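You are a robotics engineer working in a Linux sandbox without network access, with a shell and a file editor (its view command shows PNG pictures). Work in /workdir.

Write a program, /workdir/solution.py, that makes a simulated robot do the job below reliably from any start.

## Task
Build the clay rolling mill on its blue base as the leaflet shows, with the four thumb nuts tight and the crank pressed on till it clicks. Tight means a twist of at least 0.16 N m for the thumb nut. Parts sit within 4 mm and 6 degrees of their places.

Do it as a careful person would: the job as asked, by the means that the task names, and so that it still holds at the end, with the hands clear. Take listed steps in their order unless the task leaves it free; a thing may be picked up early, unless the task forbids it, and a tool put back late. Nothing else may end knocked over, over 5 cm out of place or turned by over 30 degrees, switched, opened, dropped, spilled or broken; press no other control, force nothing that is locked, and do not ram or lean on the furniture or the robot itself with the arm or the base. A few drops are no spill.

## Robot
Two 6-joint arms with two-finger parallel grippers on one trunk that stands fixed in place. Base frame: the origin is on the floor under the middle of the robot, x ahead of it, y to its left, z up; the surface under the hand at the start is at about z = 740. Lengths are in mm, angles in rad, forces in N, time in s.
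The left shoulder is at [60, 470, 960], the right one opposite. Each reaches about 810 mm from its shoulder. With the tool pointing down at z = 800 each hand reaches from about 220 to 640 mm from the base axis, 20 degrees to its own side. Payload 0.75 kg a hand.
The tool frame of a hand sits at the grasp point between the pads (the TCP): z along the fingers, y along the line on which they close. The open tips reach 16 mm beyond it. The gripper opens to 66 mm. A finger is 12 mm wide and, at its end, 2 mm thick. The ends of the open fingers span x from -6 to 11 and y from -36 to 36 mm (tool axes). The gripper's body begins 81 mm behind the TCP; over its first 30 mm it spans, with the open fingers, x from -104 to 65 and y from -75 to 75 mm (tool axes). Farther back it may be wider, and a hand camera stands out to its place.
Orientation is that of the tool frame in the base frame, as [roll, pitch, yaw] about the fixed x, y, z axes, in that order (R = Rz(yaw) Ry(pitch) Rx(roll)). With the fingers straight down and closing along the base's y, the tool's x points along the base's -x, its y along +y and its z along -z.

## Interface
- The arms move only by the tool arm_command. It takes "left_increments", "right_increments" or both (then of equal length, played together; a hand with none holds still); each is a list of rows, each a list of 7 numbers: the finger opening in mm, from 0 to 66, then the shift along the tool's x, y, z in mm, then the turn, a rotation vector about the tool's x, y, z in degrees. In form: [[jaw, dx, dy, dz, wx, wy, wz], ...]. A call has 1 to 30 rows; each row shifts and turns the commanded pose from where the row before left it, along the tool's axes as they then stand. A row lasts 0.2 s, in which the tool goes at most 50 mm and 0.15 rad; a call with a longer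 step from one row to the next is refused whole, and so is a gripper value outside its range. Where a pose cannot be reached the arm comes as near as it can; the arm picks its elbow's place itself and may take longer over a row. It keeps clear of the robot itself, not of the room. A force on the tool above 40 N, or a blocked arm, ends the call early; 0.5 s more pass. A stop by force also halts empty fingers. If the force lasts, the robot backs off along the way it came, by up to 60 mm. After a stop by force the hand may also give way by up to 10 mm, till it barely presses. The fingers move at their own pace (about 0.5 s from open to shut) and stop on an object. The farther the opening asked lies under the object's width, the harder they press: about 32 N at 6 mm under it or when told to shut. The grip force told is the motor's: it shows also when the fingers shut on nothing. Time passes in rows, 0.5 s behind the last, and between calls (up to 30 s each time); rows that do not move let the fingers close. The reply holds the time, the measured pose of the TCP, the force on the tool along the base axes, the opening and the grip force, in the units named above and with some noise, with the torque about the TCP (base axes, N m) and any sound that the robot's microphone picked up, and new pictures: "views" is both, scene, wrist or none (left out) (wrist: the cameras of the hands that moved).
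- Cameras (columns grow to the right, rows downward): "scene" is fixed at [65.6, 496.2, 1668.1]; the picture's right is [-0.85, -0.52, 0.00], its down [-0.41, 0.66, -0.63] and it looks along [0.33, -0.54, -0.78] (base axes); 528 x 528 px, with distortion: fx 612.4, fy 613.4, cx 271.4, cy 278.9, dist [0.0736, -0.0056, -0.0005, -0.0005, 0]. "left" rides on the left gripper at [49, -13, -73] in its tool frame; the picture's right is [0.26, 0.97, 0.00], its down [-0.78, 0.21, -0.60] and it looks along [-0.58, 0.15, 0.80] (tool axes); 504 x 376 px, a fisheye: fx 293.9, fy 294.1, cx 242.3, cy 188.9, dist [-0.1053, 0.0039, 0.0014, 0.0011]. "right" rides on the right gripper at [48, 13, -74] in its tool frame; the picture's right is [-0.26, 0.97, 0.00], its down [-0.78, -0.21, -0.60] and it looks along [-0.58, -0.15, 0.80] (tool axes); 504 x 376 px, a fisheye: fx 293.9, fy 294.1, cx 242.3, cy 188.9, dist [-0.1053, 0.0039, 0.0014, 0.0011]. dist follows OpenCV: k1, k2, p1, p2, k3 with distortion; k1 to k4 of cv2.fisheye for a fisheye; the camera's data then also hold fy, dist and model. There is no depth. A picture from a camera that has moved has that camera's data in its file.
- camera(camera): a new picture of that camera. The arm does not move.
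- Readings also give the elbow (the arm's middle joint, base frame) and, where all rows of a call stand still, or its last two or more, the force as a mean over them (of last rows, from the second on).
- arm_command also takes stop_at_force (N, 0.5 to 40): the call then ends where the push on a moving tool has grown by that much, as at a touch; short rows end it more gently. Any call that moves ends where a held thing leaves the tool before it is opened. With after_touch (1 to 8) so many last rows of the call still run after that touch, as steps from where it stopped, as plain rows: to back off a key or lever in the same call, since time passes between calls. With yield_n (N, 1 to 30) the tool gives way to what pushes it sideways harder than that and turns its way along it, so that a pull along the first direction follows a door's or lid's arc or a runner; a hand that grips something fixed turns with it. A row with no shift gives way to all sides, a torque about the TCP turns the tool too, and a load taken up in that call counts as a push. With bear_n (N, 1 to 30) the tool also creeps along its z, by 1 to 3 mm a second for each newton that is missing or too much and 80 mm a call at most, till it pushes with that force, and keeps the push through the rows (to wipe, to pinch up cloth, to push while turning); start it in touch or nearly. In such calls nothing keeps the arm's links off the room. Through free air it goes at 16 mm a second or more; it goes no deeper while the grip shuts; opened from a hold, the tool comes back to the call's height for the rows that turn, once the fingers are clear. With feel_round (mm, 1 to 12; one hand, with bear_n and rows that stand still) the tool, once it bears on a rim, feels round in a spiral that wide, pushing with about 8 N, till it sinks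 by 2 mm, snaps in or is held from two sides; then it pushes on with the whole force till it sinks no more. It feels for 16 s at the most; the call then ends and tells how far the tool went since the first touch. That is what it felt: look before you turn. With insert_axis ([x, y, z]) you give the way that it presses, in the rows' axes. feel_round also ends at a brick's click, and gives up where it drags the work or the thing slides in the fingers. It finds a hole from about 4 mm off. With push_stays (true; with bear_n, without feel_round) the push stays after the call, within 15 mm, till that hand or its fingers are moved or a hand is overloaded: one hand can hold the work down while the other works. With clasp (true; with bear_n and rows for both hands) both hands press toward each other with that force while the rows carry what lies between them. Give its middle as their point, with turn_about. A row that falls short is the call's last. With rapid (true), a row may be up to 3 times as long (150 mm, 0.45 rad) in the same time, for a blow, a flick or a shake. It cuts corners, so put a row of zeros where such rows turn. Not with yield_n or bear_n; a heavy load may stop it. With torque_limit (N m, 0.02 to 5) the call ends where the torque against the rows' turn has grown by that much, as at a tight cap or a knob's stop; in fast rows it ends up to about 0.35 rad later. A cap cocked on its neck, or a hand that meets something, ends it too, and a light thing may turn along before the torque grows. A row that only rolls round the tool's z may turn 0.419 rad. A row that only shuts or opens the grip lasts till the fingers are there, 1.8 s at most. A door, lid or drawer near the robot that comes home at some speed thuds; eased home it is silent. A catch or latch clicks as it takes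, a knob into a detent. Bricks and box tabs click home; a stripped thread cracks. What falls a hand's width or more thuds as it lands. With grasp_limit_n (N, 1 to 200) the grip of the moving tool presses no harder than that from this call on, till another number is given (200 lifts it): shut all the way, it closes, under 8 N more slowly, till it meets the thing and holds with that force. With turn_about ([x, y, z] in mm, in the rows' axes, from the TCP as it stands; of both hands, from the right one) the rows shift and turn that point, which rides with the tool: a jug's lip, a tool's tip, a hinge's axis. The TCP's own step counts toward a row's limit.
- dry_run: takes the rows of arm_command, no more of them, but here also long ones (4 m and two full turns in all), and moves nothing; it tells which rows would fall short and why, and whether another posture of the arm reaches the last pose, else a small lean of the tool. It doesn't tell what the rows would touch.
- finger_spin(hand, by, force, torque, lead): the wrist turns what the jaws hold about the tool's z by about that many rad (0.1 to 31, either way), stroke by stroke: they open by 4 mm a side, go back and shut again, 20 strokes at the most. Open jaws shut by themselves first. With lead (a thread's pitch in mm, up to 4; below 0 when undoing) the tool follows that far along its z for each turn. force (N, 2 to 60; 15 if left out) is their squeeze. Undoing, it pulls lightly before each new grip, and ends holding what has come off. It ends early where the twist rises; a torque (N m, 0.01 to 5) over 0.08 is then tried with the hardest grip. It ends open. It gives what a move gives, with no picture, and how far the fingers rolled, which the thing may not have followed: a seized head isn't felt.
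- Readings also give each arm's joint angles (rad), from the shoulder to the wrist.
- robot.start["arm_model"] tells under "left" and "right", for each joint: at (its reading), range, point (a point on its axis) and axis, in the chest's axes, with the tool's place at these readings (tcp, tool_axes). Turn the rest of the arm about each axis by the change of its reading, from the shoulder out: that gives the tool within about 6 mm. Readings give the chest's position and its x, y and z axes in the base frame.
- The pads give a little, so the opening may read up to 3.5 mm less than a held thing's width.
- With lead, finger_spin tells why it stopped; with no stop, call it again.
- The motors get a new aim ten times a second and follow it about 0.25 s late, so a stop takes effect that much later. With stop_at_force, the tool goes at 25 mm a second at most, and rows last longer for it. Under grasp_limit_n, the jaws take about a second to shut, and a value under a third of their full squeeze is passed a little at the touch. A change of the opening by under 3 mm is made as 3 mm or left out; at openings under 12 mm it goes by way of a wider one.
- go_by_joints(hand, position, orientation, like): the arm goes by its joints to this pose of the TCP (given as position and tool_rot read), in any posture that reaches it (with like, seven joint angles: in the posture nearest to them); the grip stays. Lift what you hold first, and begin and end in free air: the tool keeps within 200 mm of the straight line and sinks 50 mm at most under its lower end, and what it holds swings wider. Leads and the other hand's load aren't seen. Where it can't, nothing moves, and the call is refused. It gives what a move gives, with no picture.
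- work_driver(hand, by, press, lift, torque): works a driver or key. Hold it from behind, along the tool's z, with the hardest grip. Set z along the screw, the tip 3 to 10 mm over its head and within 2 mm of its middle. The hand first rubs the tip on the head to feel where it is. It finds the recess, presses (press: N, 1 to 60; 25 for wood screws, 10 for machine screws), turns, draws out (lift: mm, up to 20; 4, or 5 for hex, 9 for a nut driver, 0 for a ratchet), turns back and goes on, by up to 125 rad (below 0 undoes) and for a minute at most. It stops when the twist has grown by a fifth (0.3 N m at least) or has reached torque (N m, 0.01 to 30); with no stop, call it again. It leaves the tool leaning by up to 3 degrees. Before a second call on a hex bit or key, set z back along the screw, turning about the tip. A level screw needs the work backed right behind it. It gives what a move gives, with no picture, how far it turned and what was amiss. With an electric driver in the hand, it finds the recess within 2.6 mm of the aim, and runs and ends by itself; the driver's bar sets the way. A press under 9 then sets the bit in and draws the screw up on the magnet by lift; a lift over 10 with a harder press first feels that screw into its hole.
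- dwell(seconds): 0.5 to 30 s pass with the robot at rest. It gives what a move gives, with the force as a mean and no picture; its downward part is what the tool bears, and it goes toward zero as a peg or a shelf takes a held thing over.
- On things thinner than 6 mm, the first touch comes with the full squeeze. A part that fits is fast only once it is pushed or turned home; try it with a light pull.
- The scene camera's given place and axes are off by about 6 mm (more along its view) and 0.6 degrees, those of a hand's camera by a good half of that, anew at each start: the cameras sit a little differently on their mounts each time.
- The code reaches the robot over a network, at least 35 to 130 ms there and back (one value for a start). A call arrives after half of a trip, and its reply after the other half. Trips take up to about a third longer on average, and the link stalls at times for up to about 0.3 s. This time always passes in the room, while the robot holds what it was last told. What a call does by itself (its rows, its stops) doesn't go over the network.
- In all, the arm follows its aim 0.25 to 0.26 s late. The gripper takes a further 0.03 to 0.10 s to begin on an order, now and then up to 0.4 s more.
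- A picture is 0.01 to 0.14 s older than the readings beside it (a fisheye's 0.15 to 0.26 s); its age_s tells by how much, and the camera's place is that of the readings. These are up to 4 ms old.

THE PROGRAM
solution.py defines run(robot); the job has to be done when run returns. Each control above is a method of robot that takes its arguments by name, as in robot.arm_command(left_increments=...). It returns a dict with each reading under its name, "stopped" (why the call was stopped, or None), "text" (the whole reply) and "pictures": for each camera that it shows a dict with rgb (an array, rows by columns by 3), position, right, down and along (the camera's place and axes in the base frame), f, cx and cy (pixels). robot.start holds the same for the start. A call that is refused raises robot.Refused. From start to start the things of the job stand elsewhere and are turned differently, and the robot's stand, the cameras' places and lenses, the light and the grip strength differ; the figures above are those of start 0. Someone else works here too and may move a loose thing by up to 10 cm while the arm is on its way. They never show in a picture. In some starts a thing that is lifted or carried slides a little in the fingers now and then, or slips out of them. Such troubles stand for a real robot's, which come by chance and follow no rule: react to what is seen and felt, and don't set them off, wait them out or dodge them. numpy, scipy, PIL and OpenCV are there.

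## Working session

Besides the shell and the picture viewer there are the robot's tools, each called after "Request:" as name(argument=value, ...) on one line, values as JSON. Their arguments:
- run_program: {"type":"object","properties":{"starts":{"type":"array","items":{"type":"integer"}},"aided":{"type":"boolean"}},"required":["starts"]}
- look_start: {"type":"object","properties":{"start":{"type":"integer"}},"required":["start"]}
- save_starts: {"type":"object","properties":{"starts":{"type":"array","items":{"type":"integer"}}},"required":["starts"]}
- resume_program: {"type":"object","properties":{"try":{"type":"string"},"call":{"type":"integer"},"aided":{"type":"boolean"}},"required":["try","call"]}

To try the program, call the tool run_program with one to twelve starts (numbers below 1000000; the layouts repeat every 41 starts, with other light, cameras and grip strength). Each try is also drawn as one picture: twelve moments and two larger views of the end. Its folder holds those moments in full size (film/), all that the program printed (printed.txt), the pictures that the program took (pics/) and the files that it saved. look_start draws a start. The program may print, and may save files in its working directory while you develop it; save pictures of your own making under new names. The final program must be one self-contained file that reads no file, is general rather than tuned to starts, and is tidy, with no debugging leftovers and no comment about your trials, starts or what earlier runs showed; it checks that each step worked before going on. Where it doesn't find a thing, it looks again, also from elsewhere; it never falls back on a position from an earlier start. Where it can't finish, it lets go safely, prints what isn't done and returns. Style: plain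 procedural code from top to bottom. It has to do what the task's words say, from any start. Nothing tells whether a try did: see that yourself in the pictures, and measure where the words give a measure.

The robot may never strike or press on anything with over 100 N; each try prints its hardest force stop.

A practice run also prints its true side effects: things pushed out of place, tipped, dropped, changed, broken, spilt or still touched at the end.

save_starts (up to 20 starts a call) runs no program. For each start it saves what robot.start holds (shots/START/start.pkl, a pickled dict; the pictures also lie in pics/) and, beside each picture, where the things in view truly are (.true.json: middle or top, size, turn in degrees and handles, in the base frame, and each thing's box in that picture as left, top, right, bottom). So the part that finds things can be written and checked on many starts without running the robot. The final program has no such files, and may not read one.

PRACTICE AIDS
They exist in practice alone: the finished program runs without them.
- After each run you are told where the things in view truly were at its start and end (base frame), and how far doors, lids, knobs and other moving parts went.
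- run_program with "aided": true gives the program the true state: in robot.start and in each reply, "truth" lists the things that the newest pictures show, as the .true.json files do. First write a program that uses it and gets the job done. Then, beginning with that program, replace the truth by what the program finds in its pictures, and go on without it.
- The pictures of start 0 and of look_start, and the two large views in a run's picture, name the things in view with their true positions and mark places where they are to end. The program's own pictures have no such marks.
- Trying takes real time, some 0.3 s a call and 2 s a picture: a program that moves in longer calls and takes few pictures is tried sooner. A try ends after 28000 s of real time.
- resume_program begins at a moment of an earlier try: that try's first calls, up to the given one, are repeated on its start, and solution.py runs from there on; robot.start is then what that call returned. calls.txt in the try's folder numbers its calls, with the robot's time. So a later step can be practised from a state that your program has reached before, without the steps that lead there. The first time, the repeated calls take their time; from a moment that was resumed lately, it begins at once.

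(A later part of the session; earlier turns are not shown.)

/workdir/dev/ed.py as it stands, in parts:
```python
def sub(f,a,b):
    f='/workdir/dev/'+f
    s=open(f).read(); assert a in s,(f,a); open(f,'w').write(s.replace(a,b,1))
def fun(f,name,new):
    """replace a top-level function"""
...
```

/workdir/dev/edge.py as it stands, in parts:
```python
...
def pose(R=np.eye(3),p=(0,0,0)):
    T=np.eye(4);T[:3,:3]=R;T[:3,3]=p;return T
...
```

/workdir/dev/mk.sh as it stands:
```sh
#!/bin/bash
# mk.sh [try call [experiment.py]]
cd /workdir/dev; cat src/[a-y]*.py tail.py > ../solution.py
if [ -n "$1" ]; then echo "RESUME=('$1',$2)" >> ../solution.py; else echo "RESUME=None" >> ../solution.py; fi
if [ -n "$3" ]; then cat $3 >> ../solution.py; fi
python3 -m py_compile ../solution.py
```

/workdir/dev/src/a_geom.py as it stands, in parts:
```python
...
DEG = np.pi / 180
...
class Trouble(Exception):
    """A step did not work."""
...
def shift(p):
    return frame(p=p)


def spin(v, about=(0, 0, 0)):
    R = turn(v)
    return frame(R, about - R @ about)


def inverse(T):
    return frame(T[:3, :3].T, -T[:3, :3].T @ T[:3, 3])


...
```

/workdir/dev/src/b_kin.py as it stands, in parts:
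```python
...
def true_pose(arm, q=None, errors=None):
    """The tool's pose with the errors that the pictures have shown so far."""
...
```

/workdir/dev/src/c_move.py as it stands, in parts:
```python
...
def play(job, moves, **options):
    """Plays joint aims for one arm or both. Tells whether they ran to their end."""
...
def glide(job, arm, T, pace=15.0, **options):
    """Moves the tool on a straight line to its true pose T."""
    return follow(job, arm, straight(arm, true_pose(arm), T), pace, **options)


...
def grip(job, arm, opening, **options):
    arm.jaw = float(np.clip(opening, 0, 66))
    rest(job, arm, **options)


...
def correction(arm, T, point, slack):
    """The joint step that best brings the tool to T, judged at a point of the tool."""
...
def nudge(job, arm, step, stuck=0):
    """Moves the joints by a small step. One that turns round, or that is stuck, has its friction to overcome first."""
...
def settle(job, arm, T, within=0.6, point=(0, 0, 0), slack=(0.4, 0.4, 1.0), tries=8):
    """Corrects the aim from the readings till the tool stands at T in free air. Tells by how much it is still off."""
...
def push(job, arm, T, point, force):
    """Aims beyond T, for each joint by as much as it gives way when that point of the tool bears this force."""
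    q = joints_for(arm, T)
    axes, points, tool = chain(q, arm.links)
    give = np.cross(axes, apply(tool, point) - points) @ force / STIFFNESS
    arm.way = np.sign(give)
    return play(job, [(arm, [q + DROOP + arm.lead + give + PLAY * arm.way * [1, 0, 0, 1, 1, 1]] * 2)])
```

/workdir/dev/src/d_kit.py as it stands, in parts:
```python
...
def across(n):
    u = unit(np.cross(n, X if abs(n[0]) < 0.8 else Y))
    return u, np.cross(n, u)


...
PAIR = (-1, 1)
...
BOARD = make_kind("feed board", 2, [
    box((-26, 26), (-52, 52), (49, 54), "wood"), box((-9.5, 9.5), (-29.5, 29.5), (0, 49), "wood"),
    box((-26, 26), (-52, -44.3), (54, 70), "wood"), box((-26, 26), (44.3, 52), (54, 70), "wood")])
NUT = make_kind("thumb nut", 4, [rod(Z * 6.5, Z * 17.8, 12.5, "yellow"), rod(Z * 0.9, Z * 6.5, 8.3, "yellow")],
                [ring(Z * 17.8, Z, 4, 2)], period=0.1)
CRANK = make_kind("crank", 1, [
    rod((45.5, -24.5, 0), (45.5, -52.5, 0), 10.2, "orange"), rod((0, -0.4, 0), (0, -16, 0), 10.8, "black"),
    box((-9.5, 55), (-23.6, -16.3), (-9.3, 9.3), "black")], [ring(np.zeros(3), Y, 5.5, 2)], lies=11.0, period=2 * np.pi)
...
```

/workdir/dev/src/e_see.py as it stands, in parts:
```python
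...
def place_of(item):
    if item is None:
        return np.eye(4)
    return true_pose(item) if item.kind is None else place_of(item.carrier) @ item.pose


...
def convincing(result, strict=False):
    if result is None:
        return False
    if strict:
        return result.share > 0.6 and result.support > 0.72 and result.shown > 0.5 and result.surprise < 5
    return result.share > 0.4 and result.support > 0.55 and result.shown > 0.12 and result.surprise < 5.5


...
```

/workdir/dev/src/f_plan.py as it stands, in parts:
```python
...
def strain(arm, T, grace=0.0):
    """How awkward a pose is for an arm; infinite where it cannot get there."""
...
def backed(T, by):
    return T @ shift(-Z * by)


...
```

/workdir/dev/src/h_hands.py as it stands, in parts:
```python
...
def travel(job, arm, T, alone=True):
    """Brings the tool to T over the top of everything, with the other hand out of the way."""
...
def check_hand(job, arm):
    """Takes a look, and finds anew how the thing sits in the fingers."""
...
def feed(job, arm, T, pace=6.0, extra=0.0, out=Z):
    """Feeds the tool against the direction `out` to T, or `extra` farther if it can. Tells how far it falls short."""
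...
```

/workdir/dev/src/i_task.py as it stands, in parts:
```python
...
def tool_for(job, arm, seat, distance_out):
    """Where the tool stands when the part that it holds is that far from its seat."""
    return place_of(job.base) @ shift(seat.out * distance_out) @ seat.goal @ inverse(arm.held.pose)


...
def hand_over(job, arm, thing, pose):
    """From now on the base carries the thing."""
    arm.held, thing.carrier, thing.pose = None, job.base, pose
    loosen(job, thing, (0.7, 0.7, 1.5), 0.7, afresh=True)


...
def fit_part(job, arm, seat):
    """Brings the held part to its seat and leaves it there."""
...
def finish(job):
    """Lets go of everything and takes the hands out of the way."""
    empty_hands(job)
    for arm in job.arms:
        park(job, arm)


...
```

```bash
cd /workdir && cat dev/src/i_task.py; cat dev/tail.py; cat dev/x1.py; cat dev/off.py; cat dev/ed.py
```

```text
# ---------------------------------------------------------------- the job

def both_to(job, poses, pace=6.0):
    """Moves both tools at once, in step, on straight lines."""
    count = int(max(apart(arm.aim, T)[0] for arm, T in zip(job.arms, poses)) / pace) + 1
    moves = []
    for arm, T in zip(job.arms, poses):
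        path = [joints_for(arm, between(arm.aim, T, (k + 1) / count)) for k in range(count)]
        moves.append((arm, aims_along(arm, path)))
        arm.aim = T
    return play(job, moves)


def draw_base(job, route):
    """Takes the base by its two near studs and slides it along the route."""
    holds = [stud_hold(job, arm, route) for arm in job.arms]
    if any(hold is None for hold in holds):
        raise Trouble("the hands cannot get at the base's studs")
    for arm, hold in zip(job.arms, holds):
        arm.jaw = 26.0
        travel(job, arm, backed(place_of(job.base) @ hold, 75), alone=arm is job.arms[0])
        look(job, arm)
        if not just_seen(job, job.base) or apart(route[0], place_of(job.base))[0] > 15:
            return
        glide(job, arm, backed(place_of(job.base) @ hold, 40))
        settle(job, arm, backed(place_of(job.base) @ hold, 40), 1.5)
        glide(job, arm, place_of(job.base) @ hold, 8)
        settle(job, arm, place_of(job.base) @ hold, 1.0)
    for arm in job.arms:
        grip(job, arm, 0)
        arm.aim = true_pose(arm)
    if all(near_width(arm, 8) for arm in job.arms):
        aimed = here = upright(job.base)
        holds = [inverse(here) @ true_pose(arm) for arm in job.arms]
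        for goal in route[1:]:
            for _ in range(9):
                miss = goal[:3, 3] - here[:3, 3]
                if norm(miss) < 4 and abs(heading(here)) < 1.5 * DEG or apart(aimed, here)[0] > 45:
                    break
                aimed = shift(miss * min(1, 45 / norm(miss))) @ aimed @ spin(-0.6 * Z * heading(here))
                ended = both_to(job, [aimed @ hold for hold in holds])
                left, right = (true_pose(arm)[:3, 3] for arm in job.arms)
                across = [holds[0][:3, 3] - holds[1][:3, 3], left - right]
                R = turn(Z * np.diff([np.arctan2(v[1], v[0]) for v in across])[0])
                middle = (left + right - R @ (holds[0][:3, 3] + holds[1][:3, 3])) / 2
                here = frame(R, [*middle[:2], TABLE])
                if not ended:
                    aimed = here
                    for arm in job.arms:
                        arm.aim = true_pose(arm)
        both_to(job, [true_pose(arm) for arm in job.arms])
        put_on_table(job, job.base, here, 5, 3)
    for arm in job.arms:
        grip(job, arm, 26)
    for arm in job.arms:
        glide(job, arm, backed(true_pose(arm), 75))
        look(job, arm)
    for arm in job.arms:
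        park(job, arm)


def persist(job, tries, step, *arguments):
    """Repeats a step till it tells that it is done. After a mishap it starts anew from what is seen."""
    trouble = Trouble("it takes too many steps")
    for _ in range(tries):
        try:
            empty_hands(job)
            if step(job, *arguments):
                return
        except Trouble as mishap:
            trouble = mishap
    raise trouble


def bring_base_near(job):
    """One step toward having the base where both hands can work on it upright."""
    if job.route is None or apart(job.route[0], place_of(job.base))[0] > 15:
        job.route = route_for_base(job)
    if awkwardness(job, upright(job.base)) < awkwardness(job, job.route[-1]) + 1.5:
        return True
    for kind in KINDS[1:]:
        search(job, kind, lambda: len(loose(job, kind)) == kind.count)
    way = next_clearing(job, job.route)
    if way is None:
        draw_base(job, job.route)
    else:
        move_part(job, way)
    return False


# ---------------------------------------------------------------- fitting the parts

ROLL_END, PITCH, TIGHT = 2.8, 1.25, 0.3


def tool_for(job, arm, seat, distance_out):
    """Where the tool stands when the part that it holds is that far from its seat."""
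    return place_of(job.base) @ shift(seat.out * distance_out) @ seat.goal @ inverse(arm.held.pose)


def aim_at_seat(job, arm, seat):
    """Chooses how the held part is to sit, from how it lies in the fingers now."""
    way = way_to_fit(job, arm, seat, place_of(job.base), inverse(arm.held.pose), arm.width, obstacles(job), 2.5)
    if way.cost == np.inf:
        raise Trouble(f"the {seat.kind.name} cannot be fitted as it is held")
    seat.goal, seat.drop = inverse(place_of(job.base)) @ way.goal, way.drop


def start_part(job, arm, seat):
    """Brings the held part onto its studs or its shaft, or into its grooves or its pocket."""
    aim_at_seat(job, arm, seat)
    travel(job, arm, tool_for(job, arm, seat, seat.entry + 22))
    check_hand(job, arm)
    aim_at_seat(job, arm, seat)
    depth = 9 if seat.kind in (NUT, CRANK) else max(seat.drop, seat.entry - 14)
    u, v = across(seat.out)
    for aside in (0 * u, 0 * u, u, -u, v, -v):
        glide(job, arm, tool_for(job, arm, seat, seat.entry + 5), 8)
        settle(job, arm, tool_for(job, arm, seat, seat.entry + 5), 1.0, arm.held.pose[:3, 3], tries=5)
        check_hand(job, arm)
        aside = shift(1.5 * aside)
        settle(job, arm, aside @ tool_for(job, arm, seat, seat.entry + 4), 0.4, arm.held.pose[:3, 3])
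        if feed(job, arm, aside @ tool_for(job, arm, seat, depth), 3, out=place_of(job.base)[:3, :3] @ seat.out) < 3.5:
            return depth
    glide(job, arm, tool_for(job, arm, seat, seat.entry + 22), 8)
    raise Trouble(f"the {seat.kind.name} does not go in")


def hand_over(job, arm, thing, pose):
    """From now on the base carries the thing."""
    arm.held, thing.carrier, thing.pose = None, job.base, pose
    loosen(job, thing, (0.7, 0.7, 1.5), 0.7, afresh=True)


def lower_part(job, arm, seat, depth):
    """Lowers a block, a roller or a board the rest of its way and lets it go."""
    while depth > seat.drop:
        depth = max(seat.drop, depth - 30)
        feed(job, arm, tool_for(job, arm, seat, depth), 8)
    grip(job, arm, arm.width + 5)
    hand_over(job, arm, arm.held, seat.goal)
    glide(job, arm, backed(true_pose(arm), 25), 10)


def draw_tight(job, arm):
    """Turns a nut on in small steps. Tells whether the twist has come to TIGHT."""
    twists = [0]
    while len(twists) < 12 and arm.joints[5] < ROLL_END + 0.1:
        roll(job, arm, joints_of(arm, arm.command)[5] + 3 * DEG)
        twists.append(job.reply[arm.name + "_torque"][2])
        if min(twists[-2:]) > TIGHT - 0.05 and max(twists[-2:]) > TIGHT:
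            return True
    return False


def tighten(job, arm, seat):
    """Runs the nut that the fingers hold on its stud down the thread, stroke by stroke, and draws it tight."""
    nut, height = arm.held, 7.0
    for _ in range(16):
        before = arm.joints[5]
        met = not roll(job, arm, ROLL_END, 0.4 if height > 3.5 else 0.2, torque_limit=0.12)
        tight = met and draw_tight(job, arm)
        height -= PITCH * (arm.joints[5] - before) / (2 * np.pi)
        grip(job, arm, 37)
        arm.command = pose_of(arm, np.r_[joints_of(arm, arm.command)[:5], arm.joints[5]])
        hand_over(job, arm, nut, shift(Z * max(height, 0)) @ seat.pose)
        if tight:
            return
        roll(job, arm, -ROLL_END)
        look(job, arm)
        height = nut.pose[2, 3] - seat.pose[2, 3]
        T = frame(true_pose(arm)[:3, :3], apply(place_of(job.base) @ seat.pose, Z * (height + 20.5)))
        settle(job, arm, T, 1.2, slack=(0.5, 0.5, 0.8), tries=3)
        grip(job, arm, 0)
    grip(job, arm, 37)
    raise Trouble("a thumb nut does not come tight")


def push_crank(job, arm, seat):
    """Pushes the held crank along its shaft, ever harder, and corrects each step so that the push stays straight."""
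    for _ in range(26):
        left = seat.out @ (inverse(place_of(job.base)) @ place_of(arm.held) - seat.goal)[:3, 3]
        strained = joints_of(arm, arm.command) - arm.joints
        if job.clicked or left < -6:
            return
        if not nudge(job, arm, correction(arm, tool_for(job, arm, seat, left - 2.5), arm.held.pose[:3, 3], (0.5,) * 3)[0]):
            break
    # The joints' friction counts toward the force stop, so a slow push may be stopped too early; a brisk one is not.
    for share in (1.3, 1.6):
        if not job.clicked:
            play(job, [(arm, [arm.joints + share * strained] * 3)])


def press_crank(job, arm, seat):
    """Presses the crank home and lets it go."""
    job.clicked = False
    push_crank(job, arm, seat)
    play(job, [(arm, [arm.joints])])
    if not job.clicked:
        glide(job, arm, tool_for(job, arm, seat, seat.entry + 15), 5)
        raise Trouble("the crank does not click")
    grip(job, arm, 14)
    hand_over(job, arm, arm.held, seat.goal)
    glide(job, arm, shift(-3 * Y) @ backed(true_pose(arm), 25), 8)


def fit_part(job, arm, seat):
    """Brings the held part to its seat and leaves it there."""
    thing = arm.held
    depth = start_part(job, arm, seat)
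    if seat.kind is NUT:
        tighten(job, arm, seat)
    elif seat.kind is CRANK:
        press_crank(job, arm, seat)
    else:
        lower_part(job, arm, seat, depth)
    seat.part = thing
    glide(job, arm, shift(Z * 30) @ true_pose(arm))
    look(job, arm)


def fill_seat(job, seat):
    """One step toward having a part in this seat."""
    search(job, seat.kind, lambda: loose(job, seat.kind))
    thing = loose(job, seat.kind)[0]
    site, cloud = place_of(job.base), obstacles(job, thing)
    fitting = fitting_holds(job, seat, site, cloud)
    way = direct_way(job, seat.kind, place_of(thing), fitting, cloud)
    if way.cost < np.inf:
        take(job, thing, way)
        fit_part(job, way.arm, seat)
        return True
    way = next_move(job, thing, fitting, mill_cloud(job, site, seat), GRID[:0])
    if way.cost == np.inf:
        raise Trouble(f"no hand gets hold of the {seat.kind.name}")
    move_part(job, way)
    return False


def begin(robot):
    arms = [make_arm(robot.start, name) for name in ("left", "right")]
    for arm in arms:
        arm.mount = find_mount(arm, robot.start["pictures"][arm.name])
    return Record(robot=robot, arms=arms, seats=make_seats(), things=[], base=None, route=None, count=0, looks=0,
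                  leaflet=(720, 0), last_place={}, clicked=False, watched=np.zeros(len(GRID)), bare=np.zeros(len(GRID)))


def finish(job):
    """Lets go of everything and takes the hands out of the way."""
    empty_hands(job)
    for arm in job.arms:
        park(job, arm)


def run(robot):
    job = begin(robot)
    try:
        survey(job)
        persist(job, 30, bring_base_near)
        for seat in job.seats:
            if seat.part is None:
                persist(job, 10, fill_seat, seat)
    except Trouble as trouble:
        print("Not finished:", trouble)
    finish(job)


# ================================================================ DEV ONLY
import pickle, sys, time, os, traceback, functools
np.set_printoptions(suppress=True, linewidth=200, precision=1)
DEV = Record(calls=0, job=None, depth=0, t0=time.time(), clock=0, truth=[])
ALLKINDS = {k.name: k for k in KINDS + [REST]}
NAMES = {'rolling mill base': BASE, 'bearing block': BEARING, 'spacer block': SPACER, 'cap block': CAP, 'idle roller': IDLER, 'drive roller': DRIVER, 'feed board': BOARD, 'thumb nut': NUT, 'hand crank': CRANK, 'roller rest': REST}
def say(*a):
    print(f'[{DEV.calls:4d}]' + '  ' * DEV.depth, *a, file=DEV.out, flush=True)
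class Spy:
    def __init__(s, robot): s.r = robot; s.start = robot.start
    def __getattr__(s, n):
        f = getattr(s.r, n)
        def g(**kw):
            DEV.calls += 1
            r = f(**kw); DEV.clock = r.get('clock', DEV.clock)
            if r.get('truth'): DEV.truth = r['truth']['things'] if isinstance(r['truth'], dict) else r['truth']
            extra = [l for l in r['text'].split('\n') if l.strip() and not l.startswith(('clock', 'left_', 'right_', 'chest', 'It is shown', 'picture', 'Picture'))]
            if (r.get('stopped') and 'torque grew' not in r['stopped']) or n != 'arm_command' or 'heard' in r['text']: say('!!', n, 'stopped:', str(r.get('stopped'))[:90], '|', ' / '.join(l for l in extra if not l.startswith(('stopped', 'left joints', 'right joints')))[:300])
            DEV.trace.append((DEV.calls, n, {k: v for k, v in kw.items() if 'incr' not in k}, dict({k: v for k, v in r.items() if k not in ('pictures', 'truth')}, cmd=[(a.command, a.way.copy()) for a in DEV.job.arms] if DEV.job else None, rows={k: len(v) for k, v in kw.items() if 'incr' in k})))
            return r
        return g
class Pk(pickle.Pickler):
    def persistent_id(s, o):
        if isinstance(o, Spy): return 'robot'
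        if isinstance(o, Record) and ALLKINDS.get(getattr(o, 'name', None)) is o: return o.name
class Up(pickle.Unpickler):
    def persistent_load(s, i): return DEV.robot if i == 'robot' else ALLKINDS[i]
def slim(job):
    j = Record(**vars(job)); j.reply = {k: v for k, v in job.reply.items() if k != 'pictures'}; return j
def checkpoint(job, label):
    with open(f'ck_{DEV.calls}.pkl', 'wb') as f: Pk(f).dump(slim(job))
    say('CHECKPOINT', label, f'clock {DEV.clock:.0f} real {time.time()-DEV.t0:.0f}')
def brief(v):
    if isinstance(v, Record):
        if hasattr(v, 'joints'): return v.name
        if hasattr(v, 'carrier'): return f'{v.kind.name}#{v.number}@{spot(v).round()}'
        if hasattr(v, 'entry'): return f'seat:{v.kind.name}{v.pose[:3,3]}'
        if hasattr(v, 'hold'): return f'way({v.arm.name} c{v.cost:.1f} lean{v.hold.lean} at{v.hold.tool[:3,3]} jaw{v.jaw})'
        if hasattr(v, 'take'): return f'move({brief(v.thing)} c{v.cost:.1f} to {v.goal[:3,3].round()})'
        return ''
    if isinstance(v, np.ndarray): return str(v[:3, 3] if v.shape == (4, 4) else v if v.size < 8 else '')
    if isinstance(v, list): return '[' + ' '.join(map(brief, v[:3])) + ']'
    return f'{v:.1f}' if isinstance(v, float) else str(v)
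def traced(name, ck=False, after=None, quiet=False):
    f = globals().get(name)
    if f is None: return
    def g(job, *a, **kw):
        DEV.job = job
        if ck and hasattr(job, 'reply') and not (name == 'fill_seat' and a[0].part is not None): checkpoint(job, name)
        if not quiet: say(name, *map(brief, a))
        DEV.depth += 1
        try: r = f(job, *a, **kw)
        except Trouble as t:
            if not hasattr(t, 'said'): say('TROUBLE', t); t.said = 1
            raise
        finally: DEV.depth -= 1
        if after: after(r, job, *a, **kw)
        elif r is not None and r is not True and r is not False: say(name, '->', brief(r))
        return r
    globals()[name] = g
def overlay(job, view, arm, sc=1.5):
    im = cv2.resize((255 * (view.lens['rgb'][:, :, ::-1] / 255.) ** .75).astype(np.uint8), None, fx=sc, fy=sc, interpolation=cv2.INTER_CUBIC)
    cam = inverse(true_pose(arm) @ arm.mount); sc_ = [(t, cam @ place_of(t)) for t in job.things]
    for t, C in sc_:
        if C[2, 3] < -50 or norm(C[:3, 3]) > 420: continue
        e = outline(t.kind, inverse(C)[:3, 3]); e = e[in_sight(view, t.kind, C, e[:, :3], [(o.kind, inverse(D)) for o, D in sc_ if o is not t and norm(D[:3, 3] - C[:3, 3]) < 200])]
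        if len(e):
            for q in project(view.lens, apply(C, e[:, :3])): cv2.circle(im, tuple(np.round(((q + .5) * sc - .5) * 4).astype(int)), 3, (255, 0, 255) if t.seen_at == job.looks else (0, 255, 255), -1, cv2.LINE_AA, 2)
    return im[::-1, ::-1]
def after_look(view, job, arm):
    cv2.imwrite(f'v{DEV.calls:04d}.jpg', overlay(job, view, arm), [1, 85])
    near = [(t, r) for t, r in view.fits if r.range < 230 or t is job.base]
    say('look', arm.name[0], f'gap{arm.gap:.1f}', ' '.join(f'{t.kind.name[:3]}{t.number}:{r.share:.1f}/{r.support:.1f}/s{r.surprise:.1f}' for t, r in near), *([f'HELD {"" if just_seen(job, arm.held) else "UNSEEN"}', to_step(arm.held.pose)[:3]] if arm.held else []))
def after_settle(r, job, arm, T, within=0.6, point=(0, 0, 0), *a, **kw):
    m = correction(arm, T, point, (1, 1, 1))[1]; say('settle', m[:3], m[3:] / DEG, 'F', np.array(job.reply[arm.name + '_contact_force']))
def after_lower(r, job, arm, T, *a, **kw):
    m = correction(arm, T, (0, 0, 0), (1, 1, 1))[1]; say('feed', T[:3, 3], 'miss', m[:3], m[3:] / DEG, 'F', np.array(job.reply[arm.name + '_contact_force']))
def after_grip(r, job, arm, *a, **kw): say('grip', arm.name[0], a[0], 'gap', arm.gap, 'force', job.reply[arm.name + '_finger_force'])
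_study = study
def study(job, arm, picture):
    if job.base is not None:
        with open(f's{DEV.calls:04d}.pkl', 'wb') as f: Pk(f).dump((slim(job), arm.name, picture, DEV.truth))
    return _study(job, arm, picture)
_forget = forget
def forget(job, thing):
    if job.base is not None and thing.seen: say('FORGET', brief(thing))
    _forget(job, thing)
def dev_wrap():
    for n in ('bring_base_near', 'move_part', 'draw_base', 'fill_seat', 'fit_part', 'tighten', 'press_crank'): traced(n, True)
    traced('roll', after=lambda r, job, arm, *a, **kw: say('roll', r, round(arm.joints[5] / DEG, 1), 'tz', job.reply[arm.name + '_torque'][2]), quiet=True)
    for n in ('take', 'set_down', 'finish', 'stand_up', 'lower_part'): traced(n)
    def after_fit(r, job, arm, seat):
        t = seat.part; say('SEATED', seat.kind.name, 'seen', just_seen(job, t), to_step(inverse(seat.goal) @ t.pose) / [1, 1, 1, DEG, DEG, DEG])
    traced('fit_part', after=after_fit, quiet=True)
    traced('look', after=after_look, quiet=True); traced('settle', after=after_settle, quiet=True); traced('feed', after=after_lower, quiet=True); traced('grip', after=after_grip, quiet=True)
_run, _begin, _survey = run, begin, survey
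def run(robot):
    global begin, survey
    DEV.out = open('out.txt', 'w'); DEV.robot = Spy(robot); DEV.trace = []; dev_wrap()
    try:
        if RESUME:
            job = Up(open(f'/workdir/runs/{RESUME[0]}/ck_{RESUME[1]}.pkl', 'rb')).load(); DEV.calls = RESUME[1]
            for k, v in dict(route=None, last_place={}, clicked=False).items(): vars(job).setdefault(k, v)
            if 'left_position' in robot.start: note_reply(job, robot.start)
            for s_, n_ in zip(job.seats, make_seats()):
                for k in ('pose', 'entry', 'out'): setattr(s_, k, getattr(n_, k))
            for a_ in job.arms: vars(a_).setdefault('lead', np.zeros(6))
            DEV.job = job
            begin, survey = (lambda r: job), (lambda j: None)
            if 'experiment' in globals(): return experiment(job)
        _run(DEV.robot)
    except Exception:
        say(traceback.format_exc()); print('CRASH', traceback.format_exc()[-600:])
    finally:
        say('END', f'clock {DEV.clock:.0f} real {time.time()-DEV.t0:.0f}'); pickle.dump(DEV.trace, open('trace.pkl', 'wb'))
def push_crank(job, arm, seat):
    def left(): return seat.out @ (inverse(place_of(job.base)) @ place_of(arm.held) - seat.goal)[:3, 3]
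    def rep(tag):
        E = inverse(place_of(job.base)) @ place_of(arm.held)
        say(tag, E[:3, 3] - seat.goal[:3, 3], turn_vector(E[:3, :3] @ seat.goal[:3, :3].T) / DEG, 'd', (joints_of(arm, arm.command) - arm.joints) / DEG, 'F', np.array(job.reply['right_contact_force']), np.array(job.reply['right_torque']), arm.gap)
    for _ in range(8):
        if left() < 2: break
        nudge(job, arm, correction(arm, tool_for(job, arm, seat, left() - 2.5), arm.held.pose[:3, 3], (0.5,) * 3)[0]); rep('n')
    for f in range(6, 40, 2):
        if job.clicked: return
        ok = push(job, arm, tool_for(job, arm, seat, left()), arm.held.pose[:3, 3], -f * place_of(job.base)[:3, :3] @ seat.out); rep(f)
def experiment(job):
    fill_seat(job, job.seats[-1]); finish(job)
import glob,pickle,sys,time,json
exec(''.join(open(f).read() for f in sorted(glob.glob('/workdir/dev/src/[a-y]*.py'))))
np.set_printoptions(suppress=True,linewidth=170,precision=2)
NAMES={'rolling mill base':BASE,'bearing block':BEARING,'spacer block':SPACER,'cap block':CAP,'idle roller':IDLER,'drive roller':DRIVER,'feed board':BOARD,'thumb nut':NUT,'hand crank':CRANK,'roller rest':REST}
def tpose(t):
    k=NAMES[t['name']];c=np.array(t['centre']);y=t['yaw']*DEG
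    if k in(IDLER,DRIVER): return frame(turn(Z*(y+np.pi)),c)@shift([0,10*(k is DRIVER),0])
    if k is CRANK: return frame(turn(Z*y),c)@shift([-22.5,27,0])
    return frame(turn(Z*(y+np.pi/2)),[c[0],c[1],740])
def alltruth(log):
    T={}
    for r in log:
        tr=r.get('truth',[]);tr=tr['things'] if isinstance(tr,dict) else tr
        for t in tr:
            if t['name'] in NAMES: T[(t['name'],round(t['centre'][0]/4),round(t['centre'][1]/4))]=t
    return [(NAMES[t['name']],tpose(t)) for t in T.values()]
def newjob(start):
    job=Record(arms=[make_arm(start,h) for h in('left','right')],things=[],count=0,doubt=np.diag(np.tile(ARM_SPREAD,2)**2),looks=0,robot=None,leaflet=(720,0),last_place={},base=None,watched=np.zeros(len(GRID)),bare=np.zeros(len(GRID)))
    for a in job.arms: a.mount=find_mount(a,start['pictures'][a.name])
    return job
def overlay(job,view,arm,sc=1.25,things=None):
    im=cv2.resize((255*(view.lens['rgb'][:,:,::-1]/255.)**.75).astype(np.uint8),None,fx=sc,fy=sc,interpolation=cv2.INTER_CUBIC)
    cam=inverse(true_pose(arm)@arm.mount);sc_=[(t,cam@place_of(t)) for t in job.things]
    for t,C in sc_:
        e=outline(t.kind,inverse(C)[:3,3]);e=e[in_sight(view,t.kind,C,e[:,:3],[(o.kind,inverse(D)) for o,D in sc_ if o is not t])]
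        if len(e):
            for q in project(view.lens,apply(C,e[:,:3])): cv2.circle(im,tuple(np.round(((q+.5)*sc-.5)*4).astype(int)),3,(255,0,255) if t.seen_at==job.looks else (0,255,255),-1,cv2.LINE_AA,2)
    return im

def topview(job,sc=.55,extra=None,title=''):
    im=np.zeros((65,121,3),np.uint8);im[...]=(255*job.bare/np.maximum(job.watched,1)).reshape(65,121,1)*.7;im[(job.watched==0).reshape(65,121)]=(80,0,0)
    im=cv2.resize(im[::-1,::-1],None,fx=10*sc,fy=10*sc,interpolation=cv2.INTER_NEAREST)
    f=lambda P:np.c_[(605-P[:,1])*sc,(795-P[:,0])*sc]
    col=dict(blue=(200,90,0),green=(0,160,0),red=(0,0,220),orange=(0,120,255),yellow=(0,220,230),wood=(90,150,200),black=(30,30,30),white=(255,255,255))
    for t in sorted(job.things,key=lambda t:-t.kind.radius*(t.kind in(BASE,REST))):
        for s,r in zip(t.kind.solids,t.kind.rims): cv2.fillConvexPoly(im,cv2.convexHull(f(apply(place_of(t),r)).astype(np.int32)),col.get(s.colour,(90,60,120)))
    if extra is not None:
        for p in f(extra).astype(int): cv2.circle(im,tuple(p),1,(255,0,255),-1)
    cv2.putText(im,title,(5,15),0,.5,(0,255,255));return im
ALLKINDS={k.name:k for k in KINDS+[REST]}
class Up(pickle.Unpickler):
    def persistent_load(s,i): return None if i=='robot' else ALLKINDS[i]
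def snap(f):
    job,name,pic,truth=Up(open(f,'rb')).load();return job,job.arms[name=='right'],pic,truth
def ck(f): return Up(open(f,'rb')).load()
def sub(f,a,b):
    f='/workdir/dev/'+f
    s=open(f).read(); assert a in s,(f,a); open(f,'w').write(s.replace(a,b,1))
def fun(f,name,new):
    """replace a top-level function"""
    import re
    f='/workdir/dev/'+f;s=open(f).read()
    m=re.search(r'^def '+name+r'\(.*?(?=^\S|\Z)',s,re.S|re.M) 
    a=s.index('def '+name+'(');m=re.search(r'\n\n\n(?=\S)|\n*\Z',s[a:]);b=a+m.start()
    new=new.strip('\n')
    s=s[:a]+new+s[b:] if new else s[:a]+s[a+m.end():]
    open(f,'w').write(s)
```

```bash
cd /workdir && cat > /tmp/e.py <<'EOF'
exec(open('/workdir/dev/ed.py').read())
fun('src/i_task.py','push_crank','')
fun('src/i_task.py','press_crank','''
def press_crank(job, arm, seat):
    """Presses the crank along its shaft, straight and ever harder, till it clicks, and lets it go."""
    hub, inward, job.clicked = arm.held.pose[:3, 3], -place_of(job.base)[:3, :3] @ seat.out, False
    for _ in range(8):
        left = way_left(job, seat, arm.held)
        if left > 2 and not job.clicked:
            nudge(job, arm, correction(arm, tool_for(job, arm, seat, left - 2.5), hub, (0.5,) * 3)[0])
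    for force in range(6, 32, 2):
        if not job.clicked:
            push(job, arm, tool_for(job, arm, seat, way_left(job, seat, arm.held)), hub, force * inward)
    play(job, [(arm, [arm.joints])])
    if not job.clicked:
        glide(job, arm, tool_for(job, arm, seat, seat.entry + 15), 5)
        raise Trouble("the crank does not click")
    grip(job, arm, 14)
    hand_over(job, arm, arm.held, seat.goal)
    glide(job, arm, shift(-3 * Y) @ backed(true_pose(arm), 25), 8)
''')
sub('src/i_task.py','def aim_at_seat(','''def way_left(job, seat, thing):
    return seat.out @ (inverse(place_of(job.base)) @ place_of(thing) - seat.goal)[:3, 3]


def aim_at_seat(''')
fun('src/i_task.py','start_part','''
def start_part(job, arm, seat):
    """Brings the held part onto its studs or its shaft, or into its grooves. Tells how far it has still to go."""
    depth = 9 if seat.kind in (NUT, CRANK) else max(seat.drop, seat.entry - 14)
    u, v = across(seat.out)
    for aside in (0 * u, 0 * u, u, -u, v, -v):
        glide(job, arm, tool_for(job, arm, seat, seat.entry + 5), 8)
        settle(job, arm, tool_for(job, arm, seat, seat.entry + 5), 1.0, arm.held.pose[:3, 3], tries=5)
        check_hand(job, arm)
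        aside = shift(1.5 * aside)
        settle(job, arm, aside @ tool_for(job, arm, seat, seat.entry + 4), 0.4, arm.held.pose[:3, 3])
        if feed(job, arm, aside @ tool_for(job, arm, seat, depth), 3, out=place_of(job.base)[:3, :3] @ seat.out) < 3.5:
            return depth
    glide(job, arm, tool_for(job, arm, seat, seat.entry + 22), 8)
    raise Trouble(f"the {seat.kind.name} does not go in")


def tuck_board(job, arm, seat):
    """Dips one corner of the board's foot into the pocket, slides it into the pocket's corner and stands the board up."""
    def tipped(corner, share, inset, depth):
        low = seat.pose[:3, 3] + corner * (9.5, 29.5, 0)
        tilt = spin(share * np.array([-2.5 * corner[1], 5 * corner[0], 0]) * DEG, low)
        aside = shift((1.1 - inset) * corner + (seat.entry - depth) * Z)
        return place_of(job.base) @ aside @ tilt @ seat.goal @ inverse(arm.held.pose)

    corners = sorted((np.array([s, t, 0]) for s in PAIR for t in PAIR), key=lambda c: strain(arm, tipped(c, 1, 3, -5), 2.5))
    for corner in corners[0], corners[0], corners[1]:
        glide(job, arm, tipped(corner, 1, 3, -6), 8)
        settle(job, arm, tipped(corner, 1, 3, -6), 1.0, arm.held.pose[:3, 3], tries=5)
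        check_hand(job, arm)
        settle(job, arm, tipped(corner, 1, 3, -3), 0.5, arm.held.pose[:3, 3])
        for stage in (1, 3, 3), (1, -2, 4.5), (0.6, -0.5, 7.5), (0, 1.1, 8.5):
            feed(job, arm, tipped(corner, *stage), 2)
        check_hand(job, arm)
        if way_left(job, seat, arm.held) < 3:
            return 0
    glide(job, arm, tool_for(job, arm, seat, seat.entry + 22), 8)
    raise Trouble(f"the {seat.kind.name} does not go in")
''')
sub('src/i_task.py','''    depth = start_part(job, arm, seat)
''','''    aim_at_seat(job, arm, seat)
    travel(job, arm, tool_for(job, arm, seat, seat.entry + 22))
    check_hand(job, arm)
    aim_at_seat(job, arm, seat)
    depth = tuck_board(job, arm, seat) if seat.kind is BOARD else start_part(job, arm, seat)
''')
sub('src/e_see.py','''    return result.share > 0.4 and result.support > 0.55 and result.shown > 0.12 and result.surprise < 5.5''','''    plain = result.share > 0.7 and result.support > 0.85
    return result.share > 0.4 and result.support > 0.55 and result.shown > 0.12 and result.surprise < (8 if plain else 5.5)''')
EOF
python3 /tmp/e.py
grep -n CHECKPOINT runs/028_start2/out.txt | sed -n 1,40p | cut -c1-100; grep -n "fill_seat\|fit_part" runs/028_start4/out.txt | head -30 | cut -c1-140
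cat > dev/x3.py <<'EOF'
def experiment(job):
    arm = [a for a in job.arms if a.held is not None][0]
    seat = [s for s in job.seats if s.part is None][0]
    fit_part(job, arm, seat); finish(job)
EOF
```

```text
1:[  39] CHECKPOINT bring_base_near clock 68 real 73
3:[  39]   CHECKPOINT move_part clock 68 real 75
18:[  57] CHECKPOINT bring_base_near clock 118 real 99
20:[  57]   CHECKPOINT move_part clock 118 real 120
28:[  71] CHECKPOINT bring_base_near clock 158 real 135
30:[  71]   CHECKPOINT move_part clock 158 real 153
46:[  97] CHECKPOINT bring_base_near clock 209 real 178
48:[  97]   CHECKPOINT draw_base clock 209 real 181
63:[ 136] CHECKPOINT bring_base_near clock 272 real 208
65:[ 136] CHECKPOINT fill_seat clock 272 real 209
74:[ 149]     CHECKPOINT fit_part clock 291 real 217
89:[ 178] CHECKPOINT fill_seat clock 325 real 235
98:[ 192]     CHECKPOINT fit_part clock 346 real 244
117:[ 235] CHECKPOINT fill_seat clock 392 real 267
126:[ 246]     CHECKPOINT fit_part clock 414 real 276
138:[ 267] CHECKPOINT fill_seat clock 439 real 289
147:[ 280]     CHECKPOINT fit_part clock 461 real 297
162:[ 311] CHECKPOINT fill_seat clock 495 real 315
171:[ 325]     CHECKPOINT fit_part clock 513 real 322
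205:[ 429] CHECKPOINT fill_seat clock 622 real 375
214:[ 445]     CHECKPOINT fit_part clock 640 real 383
248:[ 543] CHECKPOINT fill_seat clock 744 real 436
257:[ 559]     CHECKPOINT fit_part clock 762 real 444
291:[ 660] CHECKPOINT fill_seat clock 868 real 498
299:[ 674] CHECKPOINT fill_seat clock 883 real 505
308:[ 690]     CHECKPOINT fit_part clock 900 real 513
342:[ 806] CHECKPOINT fill_seat clock 1018 real 572
351:[ 822]     CHECKPOINT fit_part clock 1036 real 580
385:[ 934] CHECKPOINT fill_seat clock 1150 real 638
393:[ 948] CHECKPOINT fill_seat clock 1166 real 644
402:[ 964]     CHECKPOINT fit_part clock 1183 real 651
436:[1074] CHECKPOINT fill_seat clock 1295 real 707
445:[1090]     CHECKPOINT fit_part clock 1312 real 715
479:[1200] CHECKPOINT fill_seat clock 1425 real 768
87:[ 150] CHECKPOINT fill_seat clock 272 real 187
88:[ 150] fill_seat seat:bearing block[ 0.  66.2 16. ]
96:[ 163]     CHECKPOINT fit_part clock 291 real 196
97:[ 163]     fit_part left seat:bearing block[ 0.  66.2 16. ]
111:[ 187] CHECKPOINT fill_seat clock 322 real 214
112:[ 187] fill_seat seat:bearing block[  0.  -66.2  16. ]
120:[ 200]     CHECKPOINT fit_part clock 343 real 223
121:[ 200]     fit_part right seat:bearing block[  0.  -66.2  16. ]
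135:[ 223] CHECKPOINT fill_seat clock 374 real 239
136:[ 223] fill_seat seat:idle roller[ 0.  0. 46.]
144:[ 236]     CHECKPOINT fit_part clock 398 real 250
145:[ 236]     fit_part left seat:idle roller[ 0.  0. 46.]
156:[ 248] CHECKPOINT fill_seat clock 416 real 259
157:[ 248] fill_seat seat:feed board[45.  0.  8.]
165:[ 262]     CHECKPOINT fit_part clock 439 real 266
166:[ 262]     fit_part right seat:feed board[45.  0.  8.]
176:[ 273] CHECKPOINT fill_seat clock 457 real 276
177:[ 273] fill_seat seat:feed board[-45.   0.   8.]
185:[ 288]     CHECKPOINT fit_part clock 479 real 284
186:[ 288]     fit_part right seat:feed board[-45.   0.   8.]
205:[ 339] CHECKPOINT fill_seat clock 534 real 311
206:[ 339] fill_seat seat:spacer[ 0.  66.2 46. ]
214:[ 350]     CHECKPOINT fit_part clock 556 real 320
215:[ 350]     fit_part left seat:spacer[ 0.  66.2 46. ]
228:[ 373] CHECKPOINT fill_seat clock 586 real 335
229:[ 373] fill_seat seat:spacer[  0.  -66.2  46. ]
237:[ 387]     CHECKPOINT fit_part clock 608 real 344
238:[ 387]     fit_part right seat:spacer[  0.  -66.2  46. ]
251:[ 399] CHECKPOINT fill_seat clock 629 real 356
252:[ 399] fill_seat seat:drive roller[ 0.  0. 83.]
```

```bash
cd /workdir && dev/mk.sh 028_start2 325 x3.py
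```

```text
(no output)
```

Request:
resume_program(try="028_start2", call=325, aided=true)

```text
start 2: the program ran to its end; ended at 552 s after 25 calls; force stops 1, the hardest at 40 N; side effects: none; picture: runs/034_start2/film.png
truly, at the start (base frame, mm): bearing block middle [381.0, 233.0, 755.0], turned -150.0 degrees; bearing block middle [363.0, -92.0, 755.0], turned -58.0 degrees; spacer block middle [458.0, 404.0, 758.0], turned 99.0 degrees; spacer block middle [351.0, -419.0, 758.0], turned 27.0 degrees; cap block middle [299.0, 376.0, 755.0], turned -29.0 degrees; cap block middle [437.0, -144.0, 755.0], turned 3.0 degrees; idle roller middle [456.0, 250.0, 762.0], turned -175.0 degrees; drive roller middle [527.0, 246.0, 762.0], turned -176.0 degrees; feed board middle [541.0, -126.0, 775.0], turned -59.0 degrees; feed board middle [557.0, -287.0, 775.0], turned -37.0 degrees; thumb nut middle [294.0, 160.0, 749.0], turned -81.0 degrees; thumb nut middle [600.0, 232.0, 749.0], turned -98.0 degrees; thumb nut middle [351.0, 82.0, 749.0], turned 15.0 degrees; thumb nut middle [628.0, 84.0, 749.0], turned -87.0 degrees; hand crank middle [394.0, -242.0, 751.0], turned -6.0 degrees; rolling mill base middle [470.0, 50.0, 803.0], turned -90.0 degrees
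truly, at the end (base frame, mm): bearing block middle [341.0, 109.0, 771.0], turned -89.0 degrees; bearing block middle [344.0, -24.0, 771.0], turned -89.0 degrees; spacer block middle [458.0, 404.0, 758.0], turned 99.0 degrees; spacer block middle [351.0, -419.0, 758.0], turned 27.0 degrees; cap block middle [299.0, 376.0, 755.0], turned -29.0 degrees; cap block middle [437.0, -144.0, 755.0], turned 3.0 degrees; idle roller middle [343.0, 41.0, 785.0], turned -179.0 degrees; drive roller middle [528.0, 246.0, 762.0], turned -176.0 degrees; feed board middle [386.0, 43.0, 782.0], turned -88.0 degrees; feed board middle [297.0, 41.0, 782.0], turned 91.0 degrees; thumb nut middle [294.0, 160.0, 749.0], turned -81.0 degrees; thumb nut middle [600.0, 232.0, 749.0], turned -98.0 degrees; thumb nut middle [284.0, -94.0, 749.0], turned -47.0 degrees; thumb nut middle [284.0, -158.0, 749.0], turned -79.0 degrees; hand crank middle [394.0, -242.0, 751.0], turned -6.0 degrees; square window wall middle [345.0, -552.0, 778.0], turned 0.0 degrees
```

```bash
cd /workdir && cut -c1-200 runs/034_start2/out.txt
```

```text
[ 325]   CHECKPOINT fit_part clock 0 real 191
[ 325]   fit_part right seat:feed board[-45.   0.   8.]
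[ 327]     look r gap51.2 idl81:1.0/0.9/s3.3 fee77:0.9/0.9/s2.7 fee106:0.9/0.9/s1.3 bea88:0.9/0.8/s2.0 HELD  [ 9.7 -0.5 62.7]
[ 331]     settle [-0.   0.3  0.2] [-0.1  0.4  0. ] F [ 0.9  1.9 -7.7]
[ 332]     look r gap51.2 idl81:0.9/0.9/s1.8 fee77:0.9/1.0/s1.2 fee106:0.8/0.9/s0.7 bea88:1.0/0.9/s1.4 HELD  [ 9.8 -0.6 62.7]
[ 334]     settle [-0.1  0.3  0.1] [ 0.4  0.4 -0.1] F [ -6.  -12.8   2.4]
[ 337]     feed [293.   36.9 818.6] miss [-1.4 -1.5 -1.4] [-0.7  0.2 -0.2] F [ 5.9 13.4  9.8]
[ 340]     feed [288.1  31.8 817.1] miss [-0.3 -1.8 -4. ] [-0.8  0.7 -0. ] F [0.3 1.7 7.8]
[ 343]     feed [291.8  34.5 813.5] miss [-0.5 -1.4 -1.4] [-0.5  0.1 -0.2] F [2.  3.3 5.7]
[ 344]     feed [296.7  37.9 811.3] miss [ 0.4  0.1 -0.4] [-0.1  0.1 -0.2] F [-11.9 -21.7   2.3]
[ 345]     look r gap51.2 idl81:0.9/0.9/s2.6 fee77:0.9/1.0/s1.0 fee106:0.9/0.8/s1.7 bea88:1.0/1.0/s1.8 HELD  [10.9 -0.6 62.4]
[ 345]     lower_part right seat:feed board[-45.   0.   8.] 0
[ 346]       grip r 57 gap 57.0 force 0.1
[ 349]     look r gap57.0 bas65:1.0/0.9/s3.2 idl81:0.9/0.9/s2.7 fee77:1.0/1.0/s3.3 fee106:1.0/1.0/s1.0 bea88:1.0/0.9/s0.4
[ 349] SEATED feed board seen True [ 0.2  0.6 -0.6  0.2  0.  -0.1]
[ 349] finish
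[ 350] END clock 552 real 215
```

```bash
cd /workdir && grep -n '!!' runs/028_start2/out.txt | head -5 | cut -c1-220; dev/mk.sh
```

```text
58:[ 124]     !! arm_command stopped: stopped in row 3 (left hand): the force on the tool passed its limit at 40 N (the readings | stops so far: 1, the hardest at 40 N
```

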